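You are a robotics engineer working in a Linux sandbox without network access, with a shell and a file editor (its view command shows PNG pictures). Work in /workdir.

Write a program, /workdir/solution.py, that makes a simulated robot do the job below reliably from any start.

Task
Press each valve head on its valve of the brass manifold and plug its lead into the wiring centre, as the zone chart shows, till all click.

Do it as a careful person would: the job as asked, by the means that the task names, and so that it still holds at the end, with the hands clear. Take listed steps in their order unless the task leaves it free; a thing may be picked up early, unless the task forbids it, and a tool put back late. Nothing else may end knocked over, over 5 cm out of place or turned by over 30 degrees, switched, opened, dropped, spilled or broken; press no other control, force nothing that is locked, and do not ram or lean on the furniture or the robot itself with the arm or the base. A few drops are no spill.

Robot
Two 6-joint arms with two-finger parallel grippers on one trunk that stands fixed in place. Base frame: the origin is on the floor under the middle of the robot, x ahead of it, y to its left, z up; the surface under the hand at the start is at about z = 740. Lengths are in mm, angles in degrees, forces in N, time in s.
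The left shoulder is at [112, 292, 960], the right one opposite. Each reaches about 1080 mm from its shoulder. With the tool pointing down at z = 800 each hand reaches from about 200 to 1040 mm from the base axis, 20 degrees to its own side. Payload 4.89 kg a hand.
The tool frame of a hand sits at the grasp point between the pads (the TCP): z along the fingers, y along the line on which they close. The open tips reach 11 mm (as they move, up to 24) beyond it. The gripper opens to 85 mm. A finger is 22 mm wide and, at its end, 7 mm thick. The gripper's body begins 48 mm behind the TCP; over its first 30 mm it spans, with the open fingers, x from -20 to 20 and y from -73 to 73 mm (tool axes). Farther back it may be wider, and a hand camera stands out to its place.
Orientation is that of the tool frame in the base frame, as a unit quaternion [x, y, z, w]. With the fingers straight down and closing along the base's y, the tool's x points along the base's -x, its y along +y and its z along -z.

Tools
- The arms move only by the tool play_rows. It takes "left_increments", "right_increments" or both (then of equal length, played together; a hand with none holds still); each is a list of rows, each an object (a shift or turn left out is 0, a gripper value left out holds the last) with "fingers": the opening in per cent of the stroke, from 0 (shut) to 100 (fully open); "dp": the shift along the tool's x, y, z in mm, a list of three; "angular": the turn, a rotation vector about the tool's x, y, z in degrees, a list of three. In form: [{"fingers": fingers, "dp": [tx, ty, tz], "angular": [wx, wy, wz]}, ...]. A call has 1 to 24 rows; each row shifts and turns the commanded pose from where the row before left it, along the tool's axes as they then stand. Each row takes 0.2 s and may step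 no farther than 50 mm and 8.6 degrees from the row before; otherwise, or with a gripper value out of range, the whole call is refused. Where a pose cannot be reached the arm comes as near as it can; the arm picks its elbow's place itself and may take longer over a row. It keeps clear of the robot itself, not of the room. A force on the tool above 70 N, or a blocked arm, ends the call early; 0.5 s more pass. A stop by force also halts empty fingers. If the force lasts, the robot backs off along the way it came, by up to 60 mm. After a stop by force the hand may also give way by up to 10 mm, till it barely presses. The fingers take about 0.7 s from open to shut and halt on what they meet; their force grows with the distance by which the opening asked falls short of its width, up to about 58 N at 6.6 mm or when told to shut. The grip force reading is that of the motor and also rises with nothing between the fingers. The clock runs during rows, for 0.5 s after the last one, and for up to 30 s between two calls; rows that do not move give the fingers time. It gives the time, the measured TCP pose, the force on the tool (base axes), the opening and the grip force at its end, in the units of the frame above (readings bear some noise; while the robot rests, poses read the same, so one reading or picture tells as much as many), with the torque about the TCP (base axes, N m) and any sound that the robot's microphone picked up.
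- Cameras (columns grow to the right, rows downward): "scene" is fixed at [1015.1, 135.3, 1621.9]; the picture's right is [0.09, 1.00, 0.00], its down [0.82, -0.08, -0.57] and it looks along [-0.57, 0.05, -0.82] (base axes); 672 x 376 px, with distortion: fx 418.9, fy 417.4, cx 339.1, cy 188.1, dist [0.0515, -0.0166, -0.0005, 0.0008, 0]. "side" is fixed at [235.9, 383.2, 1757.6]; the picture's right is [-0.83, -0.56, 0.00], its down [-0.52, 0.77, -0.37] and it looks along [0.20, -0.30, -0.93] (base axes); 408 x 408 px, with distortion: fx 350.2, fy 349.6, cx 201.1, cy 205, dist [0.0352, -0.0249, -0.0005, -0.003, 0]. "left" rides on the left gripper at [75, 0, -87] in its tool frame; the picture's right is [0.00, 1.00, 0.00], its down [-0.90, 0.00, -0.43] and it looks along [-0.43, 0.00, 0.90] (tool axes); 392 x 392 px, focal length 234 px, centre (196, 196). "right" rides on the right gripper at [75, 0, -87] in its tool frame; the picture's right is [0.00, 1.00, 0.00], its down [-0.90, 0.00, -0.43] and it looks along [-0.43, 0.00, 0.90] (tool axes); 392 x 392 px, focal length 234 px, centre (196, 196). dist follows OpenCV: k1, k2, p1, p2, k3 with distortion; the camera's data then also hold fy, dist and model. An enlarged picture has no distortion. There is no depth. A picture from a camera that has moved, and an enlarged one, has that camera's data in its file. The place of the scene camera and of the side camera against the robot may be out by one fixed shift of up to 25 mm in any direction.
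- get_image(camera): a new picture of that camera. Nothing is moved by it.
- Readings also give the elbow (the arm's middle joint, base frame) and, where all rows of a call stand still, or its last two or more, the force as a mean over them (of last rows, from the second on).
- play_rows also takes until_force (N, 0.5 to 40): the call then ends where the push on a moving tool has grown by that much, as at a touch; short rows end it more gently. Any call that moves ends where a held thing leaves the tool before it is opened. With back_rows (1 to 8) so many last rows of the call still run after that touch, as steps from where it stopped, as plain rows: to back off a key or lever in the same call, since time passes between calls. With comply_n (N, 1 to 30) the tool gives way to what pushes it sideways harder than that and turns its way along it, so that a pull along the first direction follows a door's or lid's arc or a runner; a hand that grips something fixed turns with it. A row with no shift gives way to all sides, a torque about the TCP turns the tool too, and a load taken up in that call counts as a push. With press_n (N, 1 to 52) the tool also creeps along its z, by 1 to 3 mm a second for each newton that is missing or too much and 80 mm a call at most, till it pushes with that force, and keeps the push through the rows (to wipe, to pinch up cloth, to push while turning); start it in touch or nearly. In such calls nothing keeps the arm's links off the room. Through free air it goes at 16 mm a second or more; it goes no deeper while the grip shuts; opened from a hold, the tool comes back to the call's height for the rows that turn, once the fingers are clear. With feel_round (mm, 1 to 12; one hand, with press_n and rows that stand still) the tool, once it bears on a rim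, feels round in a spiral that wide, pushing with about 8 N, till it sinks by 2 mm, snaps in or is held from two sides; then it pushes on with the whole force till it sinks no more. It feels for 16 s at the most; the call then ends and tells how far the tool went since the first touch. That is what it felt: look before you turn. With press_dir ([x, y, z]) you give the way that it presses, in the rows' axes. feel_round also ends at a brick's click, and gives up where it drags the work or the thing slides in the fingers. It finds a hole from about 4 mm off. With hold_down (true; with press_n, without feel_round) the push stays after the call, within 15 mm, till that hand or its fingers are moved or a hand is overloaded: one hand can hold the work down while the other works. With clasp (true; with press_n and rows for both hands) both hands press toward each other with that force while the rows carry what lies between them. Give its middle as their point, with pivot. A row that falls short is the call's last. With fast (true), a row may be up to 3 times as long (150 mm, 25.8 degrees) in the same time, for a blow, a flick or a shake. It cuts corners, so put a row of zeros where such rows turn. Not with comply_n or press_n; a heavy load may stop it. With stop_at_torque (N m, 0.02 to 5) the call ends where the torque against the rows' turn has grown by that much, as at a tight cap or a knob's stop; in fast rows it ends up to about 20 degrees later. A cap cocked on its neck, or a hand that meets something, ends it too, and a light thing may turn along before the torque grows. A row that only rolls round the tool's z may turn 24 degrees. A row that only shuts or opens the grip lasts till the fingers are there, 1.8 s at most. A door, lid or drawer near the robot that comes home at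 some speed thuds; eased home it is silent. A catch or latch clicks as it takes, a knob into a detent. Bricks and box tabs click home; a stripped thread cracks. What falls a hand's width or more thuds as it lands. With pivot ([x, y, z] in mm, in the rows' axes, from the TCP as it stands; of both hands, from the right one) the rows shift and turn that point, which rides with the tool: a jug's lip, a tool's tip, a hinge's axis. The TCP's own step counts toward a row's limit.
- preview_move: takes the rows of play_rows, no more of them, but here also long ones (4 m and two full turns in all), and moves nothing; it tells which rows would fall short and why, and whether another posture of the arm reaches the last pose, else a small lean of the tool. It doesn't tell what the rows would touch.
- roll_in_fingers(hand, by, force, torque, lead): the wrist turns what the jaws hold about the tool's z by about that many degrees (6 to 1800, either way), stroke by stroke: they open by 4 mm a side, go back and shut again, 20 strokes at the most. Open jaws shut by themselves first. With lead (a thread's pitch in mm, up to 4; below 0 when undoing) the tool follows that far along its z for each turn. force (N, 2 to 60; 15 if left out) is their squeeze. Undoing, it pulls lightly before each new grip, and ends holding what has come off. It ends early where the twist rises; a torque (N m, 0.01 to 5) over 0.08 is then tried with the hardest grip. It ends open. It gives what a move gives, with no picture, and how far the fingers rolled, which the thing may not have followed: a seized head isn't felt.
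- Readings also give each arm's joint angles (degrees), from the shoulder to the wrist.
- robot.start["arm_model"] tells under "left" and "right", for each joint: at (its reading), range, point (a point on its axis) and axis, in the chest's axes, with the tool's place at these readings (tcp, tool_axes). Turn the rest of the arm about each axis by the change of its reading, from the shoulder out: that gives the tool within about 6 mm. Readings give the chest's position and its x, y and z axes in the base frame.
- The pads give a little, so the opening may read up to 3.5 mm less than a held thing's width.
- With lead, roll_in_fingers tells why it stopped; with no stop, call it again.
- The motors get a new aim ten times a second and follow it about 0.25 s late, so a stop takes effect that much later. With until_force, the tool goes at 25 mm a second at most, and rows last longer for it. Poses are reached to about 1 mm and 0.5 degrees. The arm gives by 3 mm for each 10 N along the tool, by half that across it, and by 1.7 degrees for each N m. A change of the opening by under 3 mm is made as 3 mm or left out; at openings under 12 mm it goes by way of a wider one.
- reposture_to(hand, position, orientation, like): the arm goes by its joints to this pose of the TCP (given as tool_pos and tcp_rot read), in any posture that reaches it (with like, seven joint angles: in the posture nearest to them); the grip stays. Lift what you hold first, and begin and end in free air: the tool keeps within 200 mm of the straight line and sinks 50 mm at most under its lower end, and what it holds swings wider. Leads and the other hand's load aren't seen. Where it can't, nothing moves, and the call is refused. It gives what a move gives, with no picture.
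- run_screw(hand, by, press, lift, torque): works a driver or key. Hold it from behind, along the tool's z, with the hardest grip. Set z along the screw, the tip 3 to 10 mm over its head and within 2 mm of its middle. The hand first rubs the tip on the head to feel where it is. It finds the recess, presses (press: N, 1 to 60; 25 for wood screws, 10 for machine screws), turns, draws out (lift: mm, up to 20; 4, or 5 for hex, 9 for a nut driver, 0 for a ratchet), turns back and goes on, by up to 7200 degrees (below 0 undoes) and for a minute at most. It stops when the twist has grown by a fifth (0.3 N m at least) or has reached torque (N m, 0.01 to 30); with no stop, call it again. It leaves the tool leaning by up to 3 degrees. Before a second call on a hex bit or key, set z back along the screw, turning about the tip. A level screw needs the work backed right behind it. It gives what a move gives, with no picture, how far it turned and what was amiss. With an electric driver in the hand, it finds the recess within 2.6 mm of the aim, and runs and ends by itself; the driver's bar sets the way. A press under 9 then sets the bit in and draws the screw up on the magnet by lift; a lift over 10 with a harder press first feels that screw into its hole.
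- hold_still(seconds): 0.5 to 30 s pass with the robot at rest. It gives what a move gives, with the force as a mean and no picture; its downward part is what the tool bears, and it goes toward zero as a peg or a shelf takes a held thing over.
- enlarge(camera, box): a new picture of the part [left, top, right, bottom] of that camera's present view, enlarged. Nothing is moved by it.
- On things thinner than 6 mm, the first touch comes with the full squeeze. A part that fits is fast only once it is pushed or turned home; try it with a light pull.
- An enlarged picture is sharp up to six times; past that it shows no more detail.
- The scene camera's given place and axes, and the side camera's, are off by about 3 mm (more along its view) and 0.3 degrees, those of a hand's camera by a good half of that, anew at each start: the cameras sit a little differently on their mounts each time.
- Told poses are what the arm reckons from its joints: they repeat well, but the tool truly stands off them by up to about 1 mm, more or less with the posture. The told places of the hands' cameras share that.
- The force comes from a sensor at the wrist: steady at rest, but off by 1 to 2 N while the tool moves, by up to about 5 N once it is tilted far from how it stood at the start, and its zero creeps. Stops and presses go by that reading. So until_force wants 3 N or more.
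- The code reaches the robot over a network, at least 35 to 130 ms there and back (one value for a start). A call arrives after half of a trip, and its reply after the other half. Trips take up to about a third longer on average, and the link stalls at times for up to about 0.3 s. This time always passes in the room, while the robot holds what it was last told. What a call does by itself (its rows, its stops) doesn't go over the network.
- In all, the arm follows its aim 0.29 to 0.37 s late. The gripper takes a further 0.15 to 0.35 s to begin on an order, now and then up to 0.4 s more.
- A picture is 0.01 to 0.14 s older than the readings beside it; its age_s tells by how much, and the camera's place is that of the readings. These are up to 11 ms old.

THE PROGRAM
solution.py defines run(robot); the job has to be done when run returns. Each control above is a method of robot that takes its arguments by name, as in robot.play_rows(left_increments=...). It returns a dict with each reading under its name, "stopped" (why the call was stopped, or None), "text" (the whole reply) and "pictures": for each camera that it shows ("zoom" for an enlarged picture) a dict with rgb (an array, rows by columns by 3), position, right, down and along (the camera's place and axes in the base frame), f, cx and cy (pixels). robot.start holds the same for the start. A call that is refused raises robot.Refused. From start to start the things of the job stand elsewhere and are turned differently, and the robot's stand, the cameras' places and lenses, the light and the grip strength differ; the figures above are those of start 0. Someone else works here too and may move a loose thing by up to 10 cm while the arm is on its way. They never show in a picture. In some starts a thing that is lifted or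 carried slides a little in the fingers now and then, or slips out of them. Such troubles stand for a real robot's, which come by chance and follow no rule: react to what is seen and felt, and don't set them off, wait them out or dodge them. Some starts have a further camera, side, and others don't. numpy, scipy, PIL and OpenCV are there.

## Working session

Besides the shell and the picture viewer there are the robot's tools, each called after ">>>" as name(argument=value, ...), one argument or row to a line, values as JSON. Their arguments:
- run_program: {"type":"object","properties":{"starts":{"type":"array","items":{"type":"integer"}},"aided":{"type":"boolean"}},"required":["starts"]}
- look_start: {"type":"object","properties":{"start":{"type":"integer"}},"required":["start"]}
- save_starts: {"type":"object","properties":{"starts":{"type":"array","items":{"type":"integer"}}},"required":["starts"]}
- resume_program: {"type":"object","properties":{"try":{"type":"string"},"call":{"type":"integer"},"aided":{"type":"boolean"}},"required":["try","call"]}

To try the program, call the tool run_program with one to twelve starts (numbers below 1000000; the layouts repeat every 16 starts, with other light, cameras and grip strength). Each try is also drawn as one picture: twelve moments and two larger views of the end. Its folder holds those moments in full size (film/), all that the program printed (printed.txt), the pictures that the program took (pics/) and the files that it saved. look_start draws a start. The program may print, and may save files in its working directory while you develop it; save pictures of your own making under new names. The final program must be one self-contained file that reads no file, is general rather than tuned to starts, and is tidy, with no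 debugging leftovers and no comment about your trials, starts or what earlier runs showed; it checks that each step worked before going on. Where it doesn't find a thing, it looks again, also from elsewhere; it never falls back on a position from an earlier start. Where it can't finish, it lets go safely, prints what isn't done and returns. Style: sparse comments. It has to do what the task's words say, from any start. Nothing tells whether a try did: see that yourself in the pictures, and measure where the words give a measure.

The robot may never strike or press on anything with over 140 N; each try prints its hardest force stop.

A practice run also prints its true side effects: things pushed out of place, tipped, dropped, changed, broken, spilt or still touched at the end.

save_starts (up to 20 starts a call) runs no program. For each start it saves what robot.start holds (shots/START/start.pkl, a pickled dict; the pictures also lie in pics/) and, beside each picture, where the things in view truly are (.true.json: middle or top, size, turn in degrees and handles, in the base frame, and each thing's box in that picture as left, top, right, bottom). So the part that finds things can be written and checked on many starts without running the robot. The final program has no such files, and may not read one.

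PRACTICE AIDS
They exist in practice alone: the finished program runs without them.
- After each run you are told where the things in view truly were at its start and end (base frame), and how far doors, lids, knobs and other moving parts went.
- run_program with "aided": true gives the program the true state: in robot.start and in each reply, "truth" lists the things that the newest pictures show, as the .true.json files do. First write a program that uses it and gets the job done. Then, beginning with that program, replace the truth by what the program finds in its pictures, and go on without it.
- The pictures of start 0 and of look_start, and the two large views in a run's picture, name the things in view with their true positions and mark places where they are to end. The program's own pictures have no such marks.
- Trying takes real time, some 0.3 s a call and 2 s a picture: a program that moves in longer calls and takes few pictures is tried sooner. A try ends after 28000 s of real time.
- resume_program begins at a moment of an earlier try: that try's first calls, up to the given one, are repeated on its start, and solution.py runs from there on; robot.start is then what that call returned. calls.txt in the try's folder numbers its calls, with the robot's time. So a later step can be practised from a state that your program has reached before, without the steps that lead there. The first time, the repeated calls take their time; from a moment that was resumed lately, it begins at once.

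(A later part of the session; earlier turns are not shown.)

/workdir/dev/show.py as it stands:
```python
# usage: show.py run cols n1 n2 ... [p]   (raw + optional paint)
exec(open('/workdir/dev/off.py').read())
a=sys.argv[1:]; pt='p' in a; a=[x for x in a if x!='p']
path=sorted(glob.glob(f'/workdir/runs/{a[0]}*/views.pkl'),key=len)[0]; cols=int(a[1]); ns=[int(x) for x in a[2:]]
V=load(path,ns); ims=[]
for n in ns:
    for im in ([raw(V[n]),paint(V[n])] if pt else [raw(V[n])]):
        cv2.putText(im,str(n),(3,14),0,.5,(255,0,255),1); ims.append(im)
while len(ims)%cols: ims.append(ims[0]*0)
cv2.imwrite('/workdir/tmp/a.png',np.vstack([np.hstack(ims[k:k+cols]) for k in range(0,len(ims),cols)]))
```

```bash
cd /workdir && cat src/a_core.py
```

```text
"""Presses the valve heads onto the manifold and plugs their leads into the wiring centre, as the chart shows."""
import itertools
from collections import Counter, namedtuple

import cv2
import numpy as np
from scipy.optimize import least_squares
from scipy.sparse.csgraph import dijkstra
from scipy.spatial import cKDTree
from scipy.spatial.transform import Rotation

X, Y, Z = np.eye(3)
TABLE = 740.0
COLOURS = ('green', 'red', 'blue', 'yellow')

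HEAD_RADIUS, HEAD_LENGTH, CAP_RADIUS, CAP_LENGTH, STUB_LEVEL = 21.3, 52.0, 18.1, 14.0, -18.0
PLUG_WIDTH, PLUG_LENGTH, PIN_LENGTH, LEAD_WIDTH, LEAD_LENGTH = 16.0, 28.0, 10.0, 4.4, 530.0
VALVE_RADIUS, VALVE_PITCH, VALVE_TOP, VALVE_SEAT = 15.0, 62.0, TABLE + 97, TABLE + 90
SOCKET_PITCH, SOCKET_HEIGHT, BOX_TOP, BOARD_TOP = 50.0, TABLE + 44.4, TABLE + 80, TABLE + 18

STROKE = 85.0
CAMERA_PLACE = np.array([75.0, 0.0, -87.0])
CAMERA_AXES = np.array([[0.0, -0.9026, -0.4305], [1.0, 0.0, 0.0], [0.0, -0.4305, 0.9026]])
TRAVEL_HEIGHT = TABLE + 195
HOVER, RELEASE = 60.0, 16.0
SEARCH_HALF = 230, 500
VIEWPOINTS = (0, 0, 0), (40, 45, 30), (-30, -45, 10), (70, 0, 70)


class Setback(Exception):
    """A step did not work and has to be planned afresh."""


class Snag(Setback):
    """A lead holds back what is carried."""


class Jam(Setback):
    """Something keeps a thing from going home."""


# ---------------------------------------------------------------- geometry

def unit(v):
    v = np.asarray(v, float)
    return v / np.linalg.norm(v, axis=-1, keepdims=True)


def cross(a, b):
    return np.array([a[1] * b[2] - a[2] * b[1], a[2] * b[0] - a[0] * b[2], a[0] * b[1] - a[1] * b[0]])


def frame(z, x):
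    z = unit(z)
    x = unit(x - z * (x @ z))
    return np.column_stack([x, cross(z, x), z])


def turn(axis, degrees):
    return Rotation.from_rotvec(unit(axis) * degrees, degrees=True).as_matrix()


def heading(degrees):
    return np.array([np.cos(np.radians(degrees)), np.sin(np.radians(degrees)), 0.0])


def bearing(v):
    return np.degrees(np.arctan2(v[1], v[0]))


def wrap(degrees):
    return (degrees + 180.0) % 360.0 - 180.0


def angle_about(axis, a, b):
    return np.degrees(np.arctan2(axis @ cross(a, b), a @ b))


def angle_between(R0, R1):
    return np.degrees(np.arccos(np.clip((np.trace(R0.T @ R1) - 1) / 2, -1, 1)))


def ramp(value, low, high):
    return np.clip((value - low) / (high - low), 0, 1)


def at_height(p, z):
    return np.array([p[0], p[1], z])


def tool_axes(yaw=0.0, lean=0.0):
    """Fingers down and leaning toward the heading yaw, with the camera behind them."""
    return turn(Z, yaw) @ turn(Y, -lean) @ np.diag([-1.0, 1.0, -1.0])


def looking_at(target, back, up, aside=0.0, yaw=0.0, lean=0.0):
    """The tool pose that puts the hand camera back from a target and above it."""
    R = tool_axes(yaw, lean)
    return target + turn(Z, yaw) @ [-back, aside, up] - R @ CAMERA_PLACE, R


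def within(pose, thing_pose):
    """A thing's pose in the frame of a tool."""
    return pose[1].T @ (thing_pose[0] - pose[0]), pose[1].T @ thing_pose[1]


def holding(hold, thing_pose):
    """The tool pose that brings a thing, held so, to a pose."""
    R = thing_pose[1] @ hold[1].T
    return thing_pose[0] - R @ hold[0], R


def box_corners(low, high):
    return np.array(list(itertools.product(*zip(low, high))), float)


def obstacle(points, along=X, rounding=0.0):
    """An upright block about some points: its middle, axes, half sizes, corner radius and top."""
    axes = turn(Z, bearing(along))[:2, :2]
    flat = points[:, :2] @ axes
    low, high = flat.min(axis=0), flat.max(axis=0)
    return axes @ (low + high) / 2, axes, (high - low) / 2, rounding * (high - low).min() / 2, points[:, 2].max()


def clearance(points, radii, obstacles):
    """For each set of spheres, the least gap to the obstacles."""
    least = np.full(len(points), np.inf)
    for middle, axes, half, rounding, top in obstacles:
        x, y = np.moveaxis(np.abs((points[..., :2] - middle) @ axes) - (half - rounding), -1, 0)
        flat = np.hypot(np.maximum(x, 0), np.maximum(y, 0)) + np.minimum(np.maximum(x, y), 0) - rounding
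        over = points[..., 2] - top
        gaps = np.hypot(np.maximum(flat, 0), np.maximum(over, 0)) + np.minimum(np.maximum(flat, over), 0)
        least = np.minimum(least, (gaps - radii).min(axis=1))
    return least


# ---------------------------------------------------------------- arms

class Chain:
    """Closed-form inverse kinematics of an arm, in the posture that it starts in."""

    def __init__(self, model, chest, axes):
        used = [i for i, axis in enumerate(model['axis']) if np.any(axis)]
        points = chest + np.array(model['point'])[used] @ axes
        spins = np.array(model['axis'])[used] @ axes
        tcp, R = chest + model['tcp'] @ axes, (model['tool_axes'] @ axes).T
        side, offsets = spins[1], (points - points[0]) @ spins[1]
        flat = points - np.outer(offsets, side)
        self.base = flat[1]
        self.upper, self.fore = np.linalg.norm(flat[2] - flat[1]), np.linalg.norm(flat[3] - flat[2])
        self.fore_offset, self.wrist_offset = offsets[3], (tcp - points[0]) @ side
        self.hand = (tcp - points[4]) @ R[:, 2]
        self.wrist = np.linalg.norm(tcp - self.hand * R[:, 2] - points[4])
        self.limits = np.array(model['range'])[used]
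        angles, spin_axes, _ = self._solve(tcp, R)
        self.signs = np.sign(np.sum(spins * spin_axes, axis=1))
        self.zero = np.array(model['at'])[used] - self.signs * angles

    def _solve(self, p, R):
        z = R[:, 2]
        centre = p - self.hand * z
        reach = np.hypot(*(centre - self.base)[:2])
        if reach < abs(self.wrist_offset) + 40:
            return None
        swing = bearing(centre - self.base) - np.degrees(np.arcsin(self.wrist_offset / reach))
        ahead, side = heading(swing), heading(swing + 90)
        link = unit(cross(z, side))
        knuckle = centre - self.wrist * link
        out, up = (knuckle - self.base) @ ahead, knuckle[2] - self.base[2]
        span = np.hypot(out, up)
        cosine = (span ** 2 + self.upper ** 2 - self.fore ** 2) / (2 * span * self.upper)
        if abs(cosine) >= 1:
            return None
        rise = np.arctan2(up, out) + np.arccos(cosine)
        upper = ahead * np.cos(rise) + Z * np.sin(rise)
        fore = unit(ahead * out + Z * up - self.upper * upper)
        angles = np.array([swing, angle_about(side, Z, upper), angle_about(side, upper, fore),
                           angle_about(side, fore, link), angle_about(link, side, z), angle_about(z, link, R[:, 0])])
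        elbow = self.base + self.upper * upper + self.fore_offset * side
        return angles, np.array([Z, side, side, side, link, z]), (elbow, elbow + self.fore * fore, knuckle, centre)

    def joints(self, p, R):
        """Joint angles and the places of elbow and wrist joints, or None out of reach."""
        solved = self._solve(p, R)
        if solved is None:
            return None
        middle = self.limits.mean(axis=1)
        return middle + wrap(self.zero + self.signs * solved[0] - middle), solved[2]

    def slack(self, q):
        """Degrees left to the nearest joint stop, straight elbow or straight wrist."""
        return min((q - self.limits[:, 0]).min(), (self.limits[:, 1] - q).min(), q[2] - 18, 70 - abs(q[4] - 90))

    def route(self, start, goal, step=45.0, swing=7.5):
        """Poses along a straight line, with the wrist rolling the way that its stops allow."""
        (p0, R0), (p1, R1) = start, goal
        ends = [self.joints(*start), self.joints(*goal)]
        if ends[0] is None or ends[1] is None:
            return None
        roll0, roll1 = ends[0][0][5], ends[1][0][5]
        count = max(1, int(np.ceil(max(np.linalg.norm(p1 - p0) / step, angle_between(R0, R1) / swing))))
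        while True:
            poses = [start]
            for share in np.arange(1, count) / count:
                p = p0 + share * (p1 - p0)
                R = frame(R0[:, 2] + share * (R1[:, 2] - R0[:, 2]), poses[-1][1][:, 0])
                solved = self.joints(p, R)
                if solved is None:
                    return None
                poses.append((p, R @ turn(Z, self.signs[5] * (roll0 + share * (roll1 - roll0) - solved[0][5]))))
            poses.append(goal)
            widest = max(angle_between(a[1], b[1]) for a, b in zip(poses, poses[1:]))
            if widest <= swing + 0.5:
                return poses[1:]
            if count > 150:
                return None
            count = int(count * min(widest / swing, 3)) + 1


class Arm:
    def __init__(self, link, side):
        self.link, self.side = link, side
        self.rest = np.array([370.0, 660.0 if side == 'left' else -660.0, TABLE + 340])
        start = link.robot.start
        self.chain = Chain(start['arm_model'][side], np.array(start['chest position']), np.array(start['chest axes']))
        self.aim, self.among_leads = self.pose, None
        self.camera_fix = np.zeros(6)
        self.white = np.ones(3)

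    def read(self, name):
        return np.array(self.link.state[f'{self.side}_{name}'], float)

    @property
    def pose(self):
        return self.read('tool_pos'), Rotation.from_quat(self.read('tcp_rot')).as_matrix()

    @property
    def width(self):
        return float(self.read('gripper_width'))

    @property
    def force(self):
        return self.read('contact_force')

    def play(self, rows, **options):
        return self.link.play(**{self.side + '_increments': rows}, **options)

    def rows(self, poses):
        return [{'dp': (R0.T @ (p1 - p0)).tolist(), 'angular': Rotation.from_matrix(R0.T @ R1).as_rotvec(degrees=True).tolist()}
                for (p0, R0), (p1, R1) in itertools.pairwise([self.aim, *poses])]

    def follow(self, poses, opening=None, loaded=False, **options):
        """Runs through the poses; returns why the arm was stopped, or None."""
        for first in range(0, len(poses), 24):
            leg = poses[first:first + 24]
            rows = self.rows(leg)
            if opening is not None:
                rows[0]['fingers'] = 100 * min(opening / STROKE, 1.0)
            reply = self.play(rows, **options)
            stopped = reply['stopped'] or ('out of reach' if 'out of reach' in reply['text'] else None)
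            self.aim = self.pose if stopped else leg[-1]
            if stopped:
                return stopped
        if not loaded:
            # Rows add to the robot's own aim, which is not reported, so the copy here is drawn toward the reading.
            (p0, R0), (p1, R1) = self.aim, self.pose
            share = 0.35 if np.linalg.norm(p1 - p0) < 2 and angle_between(R0, R1) < 1 else 1.0
            drift = Rotation.from_matrix(R0.T @ R1).as_rotvec()
            self.aim = p0 + share * (p1 - p0), R0 @ Rotation.from_rotvec(share * drift).as_matrix()
        return None

    def path(self, goals, step=45.0, swing=7.5):
        poses = [self.aim]
        for goal in goals:
            leg = self.chain.route(poses[-1], goal, step, swing)
            if leg is None:
                raise Setback('a pose is out of reach')
            poses += leg
        return poses

    def can_pass(self, goals):
        """Asks the robot whether the arm would get through some poses."""
        try:
            poses = self.path(goals, 200, 45)[1:]
            reply = self.link.robot.preview_move(**{self.side + '_increments': self.rows(poses[:24])})
        except (Setback, self.link.robot.Refused):
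            return False
        return 'fall short' not in reply['text']

    def move(self, *goals, step=45.0, swing=7.5, **options):
        """Goes through the goals in straight lines; where the arm cannot go on, it comes back."""
        poses = self.path(goals, step, swing)
        stopped = self.follow(poses[1:], **options)
        if stopped == 'out of reach':
            p, R = self.aim
            last = np.argmin([np.linalg.norm(q - p) + 5 * angle_between(R, S) for q, S in poses])
            self.follow(self.path(poses[max(last - 1, 0)::-1])[1:])
            raise Setback('the arm fell short')
        return stopped

    def shift(self, offset, **options):
        return self.move((self.aim[0] + offset, self.aim[1]), **options)

    def reach(self, *goals, **options):
        """A move through free air that has to arrive."""
        for _ in range(3):
            if self.move(*goals, **options):
                raise Setback('the arm was stopped on its way')
            p, R = self.pose
            miss = np.linalg.norm(p - goals[-1][0])
            if miss < 2 and angle_between(R, goals[-1][1]) < 1.2:
                return
            if miss > 25:
                break
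            goals = goals[-1:]
        raise Setback('the arm fell short')

    def overhead(self, p, R):
        """The goals that lead to a pose by way of a height that clears all that is on the bench."""
        p0, R0 = self.aim
        goals = [(at_height(p0, TRAVEL_HEIGHT), R0)] if p0[2] < TRAVEL_HEIGHT - 1 else []
        above = at_height(p, max(p[2], TRAVEL_HEIGHT)), R
        direct = self.chain.route(goals[0] if goals else self.aim, above)
        if direct is None or min(self.chain.slack(self.chain.joints(*pose)[0]) for pose in direct) < 2:
            goals.append((np.array([430, (p0[1] + p[1]) / 2, TRAVEL_HEIGHT + 70]), tool_axes()))
        return goals + ([above] if p[2] < TRAVEL_HEIGHT - 1 else []) + [(p, R)]

    def travel(self, p, R, **options):
        """Goes to a pose over all that is on the bench, by feel as long as a lead may be hanging on the hand."""
        if self.among_leads:
            options['until_force'] = 14
        for mishap in range(4):
            try:
                self.reach(*self.overhead(p, R), **options)
                break
            except Setback:
                if mishap == (3 if self.among_leads else 1):
                    raise
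                if not self.shed(mishap):
                    self.escape()
        if p[2] > TABLE + 335:
            self.among_leads = None

    def shed(self, attempt):
        """If a lead has stopped the hand, gives it slack and works the fingers so that it drops off."""
        if not self.among_leads or not self.link.state['stopped']:
            return False
        p, R = self.among_leads
        self.move(*self.overhead(p, R), step=20, until_force=20)
        self.grip(0)
        if attempt:
            roll = self.chain.joints(p, R)[0][5] * self.chain.signs[5]
            self.move((p, R @ turn(Z, -np.sign(roll) * 80 * attempt)), until_force=20)
        self.shift(Z * 80, step=20, until_force=7)
        self.grip(STROKE)
        return True

    def escape(self):
        """Finds a way up to where the arm has room all round."""
        p, R = self.aim
        free = np.array([480, self.rest[1] / 4, TRAVEL_HEIGHT + 90]), tool_axes()
        for offset in (Z * 0, X * 40, X * 80, Y * self.rest[1] / 10, -R[:, 2] * 50, -X * 50):
            goals = [(p + offset, R), (at_height(p + offset, max(p[2], TRAVEL_HEIGHT)), R), free]
            if self.can_pass(goals):
                return self.move(*goals, step=25, until_force=25)

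    @property
    def parked(self):
        return bool(np.linalg.norm(self.pose[0] - self.rest) < 20)

    def withdraw(self):
        """Backs the hand out and up, giving way to any lead that has caught on it."""
        p, R = self.aim
        clear, rest = p - R[:, 2] * HOVER, self.force
        for goal in (clear, at_height(clear, max(clear[2], TRAVEL_HEIGHT))):
            for _ in range(3):
                if not self.move((goal, R), step=20, until_force=7):
                    break
                pull = (self.force - rest) * [1, 1, 0]
                if np.linalg.norm(pull) > 2.5:
                    self.shift(unit(pull) * 25, step=10, until_force=7)
                    goal = goal + unit(pull) * 25
        self.grip(STROKE)
        self.among_leads = self.aim

    def park(self):
        if not self.parked:
            self.travel(self.rest, tool_axes())

    def grip(self, opening):
        self.play([{'fingers': 100 * min(opening / STROKE, 1.0)}])

    def look(self, target=None, span=None):
        """A picture from the hand camera: the whole view, or span mm of it about the target."""
        robot = self.link.robot
        if span is None:
            return View(robot.get_image(camera=self.side)['pictures'][self.side], self)
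        p, R = self.pose
        x, y, depth = (R @ CAMERA_AXES).T @ (target - p - R @ CAMERA_PLACE)
        half = float(np.clip(117 * span / depth, 33, 196))
        u, v = np.clip(196 + 234 * np.array([x, y]) / depth, half, 392 - half)
        box = [int(round(edge)) for edge in (u - half, v - half, u + half, v + half)]
        return View(robot.enlarge(camera=self.side, box=box)['pictures']['zoom'], self)

    def peer(self, target, *viewpoint, span=None, **options):
        self.travel(*looking_at(target, *viewpoint, **options), opening=STROKE)
        self.play([{}])
        return self.look(target, span)


class Link:
    """The robot with its arms, its latest readings and the sounds heard so far."""

    def __init__(self, robot):
        self.robot, self.state, self.sounds = robot, robot.start, []
        self.left, self.right = self.arms = Arm(self, 'left'), Arm(self, 'right')

    def use(self, arm):
        """One arm works at a time, with the other one parked."""
        self.other(arm).park()
        return arm

    def other(self, arm):
        return self.right if arm is self.left else self.left

    def on_side(self, spot):
        return self.left if spot[1] > 0 else self.right

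    def scan(self, spots, *viewpoint, **options):
        """Looks at each spot with the arm on its side, beginning with the arm that is out."""
        sweep = sorted(spots, key=lambda spot: spot[1], reverse=self.right.parked)
        return [self.use(self.on_side(spot)).peer(spot, *viewpoint, **options) for spot in sweep]

    def heard(self, since, *words):
        return sum(any(word in sound for word in words) for sound in self.sounds[since:])

    def latched(self, since=0):
        """How many more things have been heard to click in than to come out."""
        return self.heard(since, 'snap', 'click') - self.heard(since, 'pop')

    def play(self, **arguments):
        try:
            self.state = self.robot.play_rows(**arguments)
        except self.robot.Refused as refusal:
            raise Setback(f'a move was refused ({refusal})') from refusal
        if self.state.get('heard'):
            self.sounds.append(str(self.state['heard']))
        return self.state
```

```bash
cd /workdir && python3 dev/show.py 030_start85 4 157 158 159 160 161 162 163 164; ls runs/030_start85; tail -30 runs/030_start85/log.txt | cut -c1-220
```

```text
calls.txt
film
film.png
log.txt
pics
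printed.txt
solution.py
trace.txt
views.pkl
======== @604 v118 plug blue
find @618 v124 blue plug [504.6 -70.9 748.5] tilt 96 ax 47 ex 88 m 0.81  
run @619 v124 [513.8 -75.4 775.8] left lay cost 108 open 46 tilt 21->0 goal [ 457.2 -234.4  748. ]
sight_hold @629 v126 d [ 0.  0. -0.] ang 0.0 c 0.76 w 28.1 | nominal  | seen  
   stop @631 row 12 (left hand): touch [-1.2  0.1  2.2]
find @647 v132 blue plug [ 453.2 -235.2  750.8] tilt 104 ax -0 ex -20 m 0.80  
run @648 v132 [ 419.9 -231.1  766.5] left tow cost 127 open 18 tilt 0->0 goal [ 516.6 -320.5  785. ]
   stop @650 row 6 (left hand): touch [-0.6 -0.1  2.7]
SETBACK @654 v132 something is in the way of the blue lead
survey @667 v136 gp [538  41 748] t90; bp [ 455 -235  748] t90 
======== @667 v136 plug blue
find @679 v142 blue plug [ 454.8 -235.4  752.4] tilt 105 ax -1 ex 14 m 0.80  
run @680 v142 [ 459.7 -256.4  771.9] right lay cost 140 open 46 tilt 48->0 goal [ 467.2 -264.4  748. ]
sight_hold @691 v144 d [ 0.  -0.8  0.5] ang -0.0 c 0.76 w 28.5 | nominal  | seen  
   stop @693 row 12 (right hand): touch [ 0.6  2.1 -0.2]
find @711 v150 blue plug [ 455.4 -248.9  754. ] tilt 125 ax 8 ex -1 m 0.70  
run @712 v150 [ 456.8 -250.8  782.5] left fit cost 72 open 25 tilt 6->30 goal [ 585.6 -274.4  784.4]
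sight_hold @721 v152 d [0.3 0.  0.5] ang -0.6 c 0.63 w 16.4 | nominal  | seen  
   heard @733 snap [-10.8   4.1   2.3]
press @736 v152 1 off [-0.1 -0.1 -0.1] F [-24.3   7.7   1.5] 
survey @755 v156 gp [536  41 748] t90 
======== @755 v156 plug green
find @766 v159 green plug [536.5  40.7 748. ] tilt 90 ax -22 ex 0 m 0.85  
run @767 v159 [518.5  48.  768. ] left fit cost 118 open 34 tilt 42->42 goal [ 585.5 -224.4  784.4]
sight_hold @777 v161 d [-0.1 -0.  -0.4] ang 2.4 c 0.58 w 16.0 | nominal  | seen  
   heard @793 snap [-32.7   7.6   6.8]
press @793 v161 1 off [-2.  -0.6  0.7] F [-32.7   7.6   6.8] 
inspect @815 v165 fitted 8 
calls 816 views 165
FIX {'right': ([-0.11544011352590361, -1.1146550827023916, -3.695238298841396, -0.06377657868453981, -0.10205956145073562, -0.14400808115529154], [1.026792049407959, 1.0140085220336914, 0.958359956741333]), 'left': ([0.1
```

View /workdir/tmp/a.png

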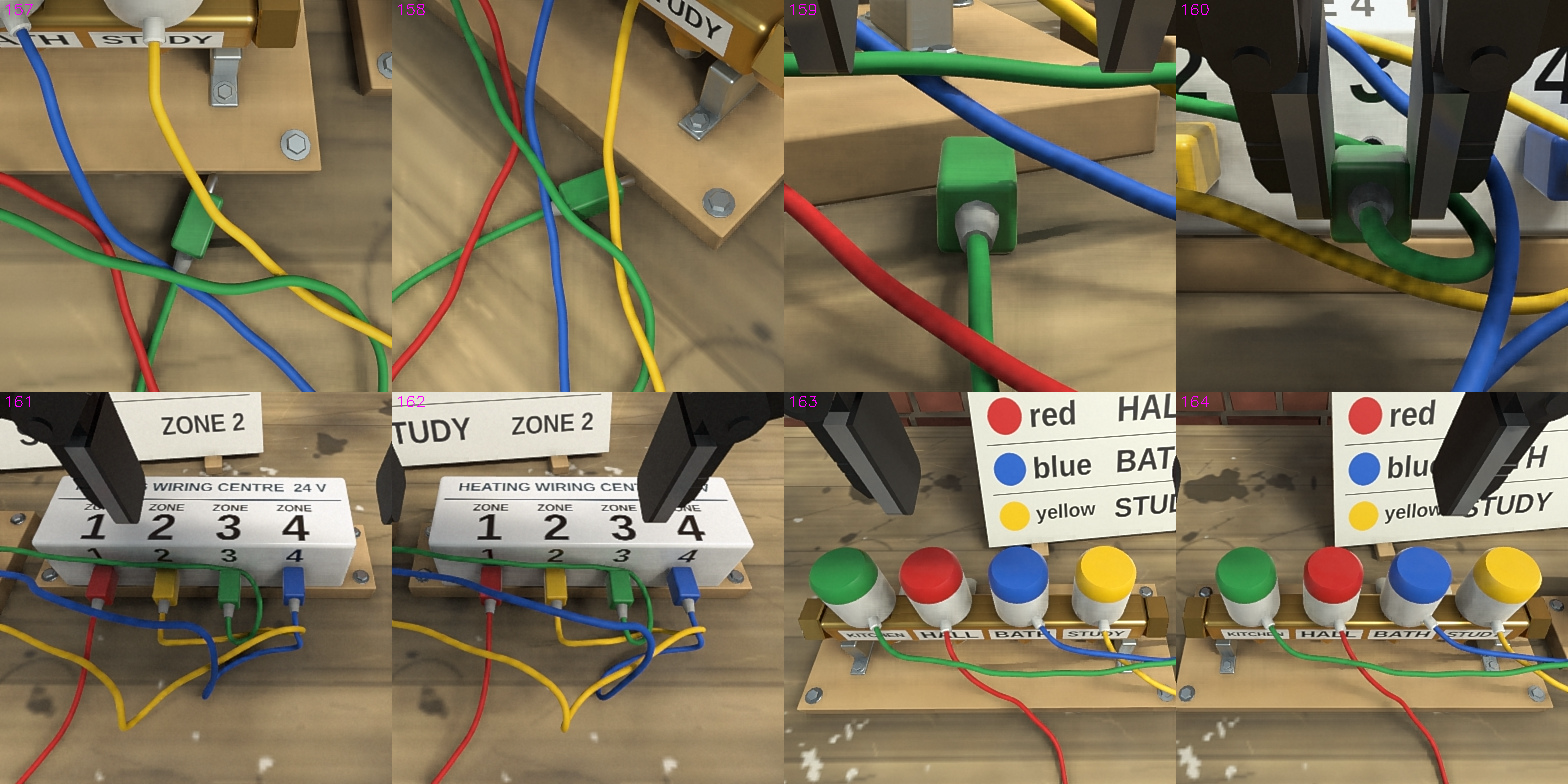

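```bash
cd /workdir && python3 dev/show.py 030_start86 4 114 115 116 145 146 147 158 159 160 161 162 163; grep -n -A60 "plug red" runs/030_start86/log.txt | cut -c1-200 | head -90
```

```text
68:======== @527 v108 plug red
69-find @536 v111 red plug [485.2 160.2 751.2] tilt 92 ax 110 ex 22 m 0.90  
70-run @537 v111 [487.8 162.2 780.2] left lay cost 209 open 46 tilt 6->0 goal [448.6 -93.8 748. ]
71-sight_hold @547 v113 d [ 0.   0.4 -0.3] ang 0.0 c 0.75 w 28.0 | nominal  | seen  
72-   stop @549 row 12 (left hand): touch [0.6 0.9 0.7]
73-find @562 v116 red plug [463.1 -79.4 748. ] tilt 90 ax 57 ex 0 m 0.86  
74-run @563 v116 [459.5 -84.9 771.6] left fit cost 16 open 34 tilt 12->12 goal [ 587.  -173.6  784.4]
75-sight_hold @573 v118 d [-1.4 -0.  -1.4] ang 1.2 c 0.66 w 16.0 | nominal  | seen  
76-   heard @589 snap [-30.5   2.9   6.1]
77-press @589 v118 1 off [-0.9 -1.4 -0. ] F [-30.5   2.9   6.1] 
78-survey @607 v122 gp [456  80 748] t90 m0.55; bp [409   9 748] t90 m0.50; yp [419 151 748] t90 
79-======== @607 v122 plug yellow
80-find @616 v125 yellow plug [419.6 152.4 748. ] tilt 90 ax -160 ex 0 m 0.89  
81-run @617 v125 [425.7 154.6 771.6] right fit cost 26 open 34 tilt 12->12 goal [ 587.1 -223.6  784.4]
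82-sight_hold @629 v127 d [0.4 0.  0.4] ang -0.8 c 0.60 w 16.0 | nominal  | seen  
83-   heard @642 snap [-18.4  -3.2   2.9]
84-press @644 v127 1 off [ 0.  -0.3 -0. ] F [-25.9  -4.4   5.3] 
85-survey @662 v131 gp [456  80 748] t90 m0.53; bp [409   9 752] t86 m0.52 
86-======== @662 v131 plug blue
87-find @672 v134 blue plug [409.8   9.2 748. ] tilt 90 ax 139 ex 0 m 0.87  
88-run @673 v134 [421.4  -1.1 772.1] right fit cost 13 open 34 tilt 30->30 goal [ 587.5 -323.6  784.4]
89-sight_hold @683 v136 d [0.1 0.  0.3] ang 2.5 c 0.60 w 16.0 | nominal  | seen  
90-press @694 v136 0 off [-7.4  0.1  0.3] F [-25.5  -1.6   4.1] 
91-sight_hold @697 v137 d [-0.7 -0.  -1.4] ang 1.5 c 0.63 w 16.0 | nominal  | seen  
92-   heard @706 snap [-17.5  -1.   -1.8]
93-press @708 v137 1 off [3.  1.6 1.3] F [-27.5  -1.4  -0.1] 
94-survey @726 v141 gp [456  80 748] t90 m0.53 
95-======== @726 v141 plug green
96-find @735 v144 green plug [455.4  79.3 748. ] tilt 90 ax -49 ex 0 m 0.84  
97-run @736 v144 [445.2  90.8 772.1] left fit cost 13 open 34 tilt 30->30 goal [ 587.3 -273.6  784.4]
98-sight_hold @746 v146 d [0. 0. 0.] ang 0.1 c 0.56 w 16.0 | nominal  | seen  
99-   heard @759 snap [-16.1   1.2   0.6]
100-press @760 v146 1 off [-1.9 -1.   0.5] F [-21.9   3.6   1.9] 
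101-inspect @780 v150 fitted 7 
102-survey @794 v154 rp [ 584 -174  785] t89 
103:======== @794 v154 plug red
104-find @807 v160 red plug [ 582.4 -174.1  785. ] tilt 94 ax -0 ex -56 m 0.71  
105-run @808 v160 [ 561.7 -176.2  809.2] left fit cost 130 open 25 tilt 39->42 goal [ 587.  -173.6  784.4]
106-press @828 v161 0 off [ 7.8 -1.3  2.7] F [-42.7   5.5   4.2] 
107-inspect @849 v165 fitted 8 
108-calls 850 views 165
109-FIX {'right': ([0.9793775678958754, -0.47118749681526784, 5.182238527505518, 0.03179228515757117, -0.12477110593689787, 0.11377158864145615], [1.0908184051513672, 0.9976466298103333, 0.91001236438
```

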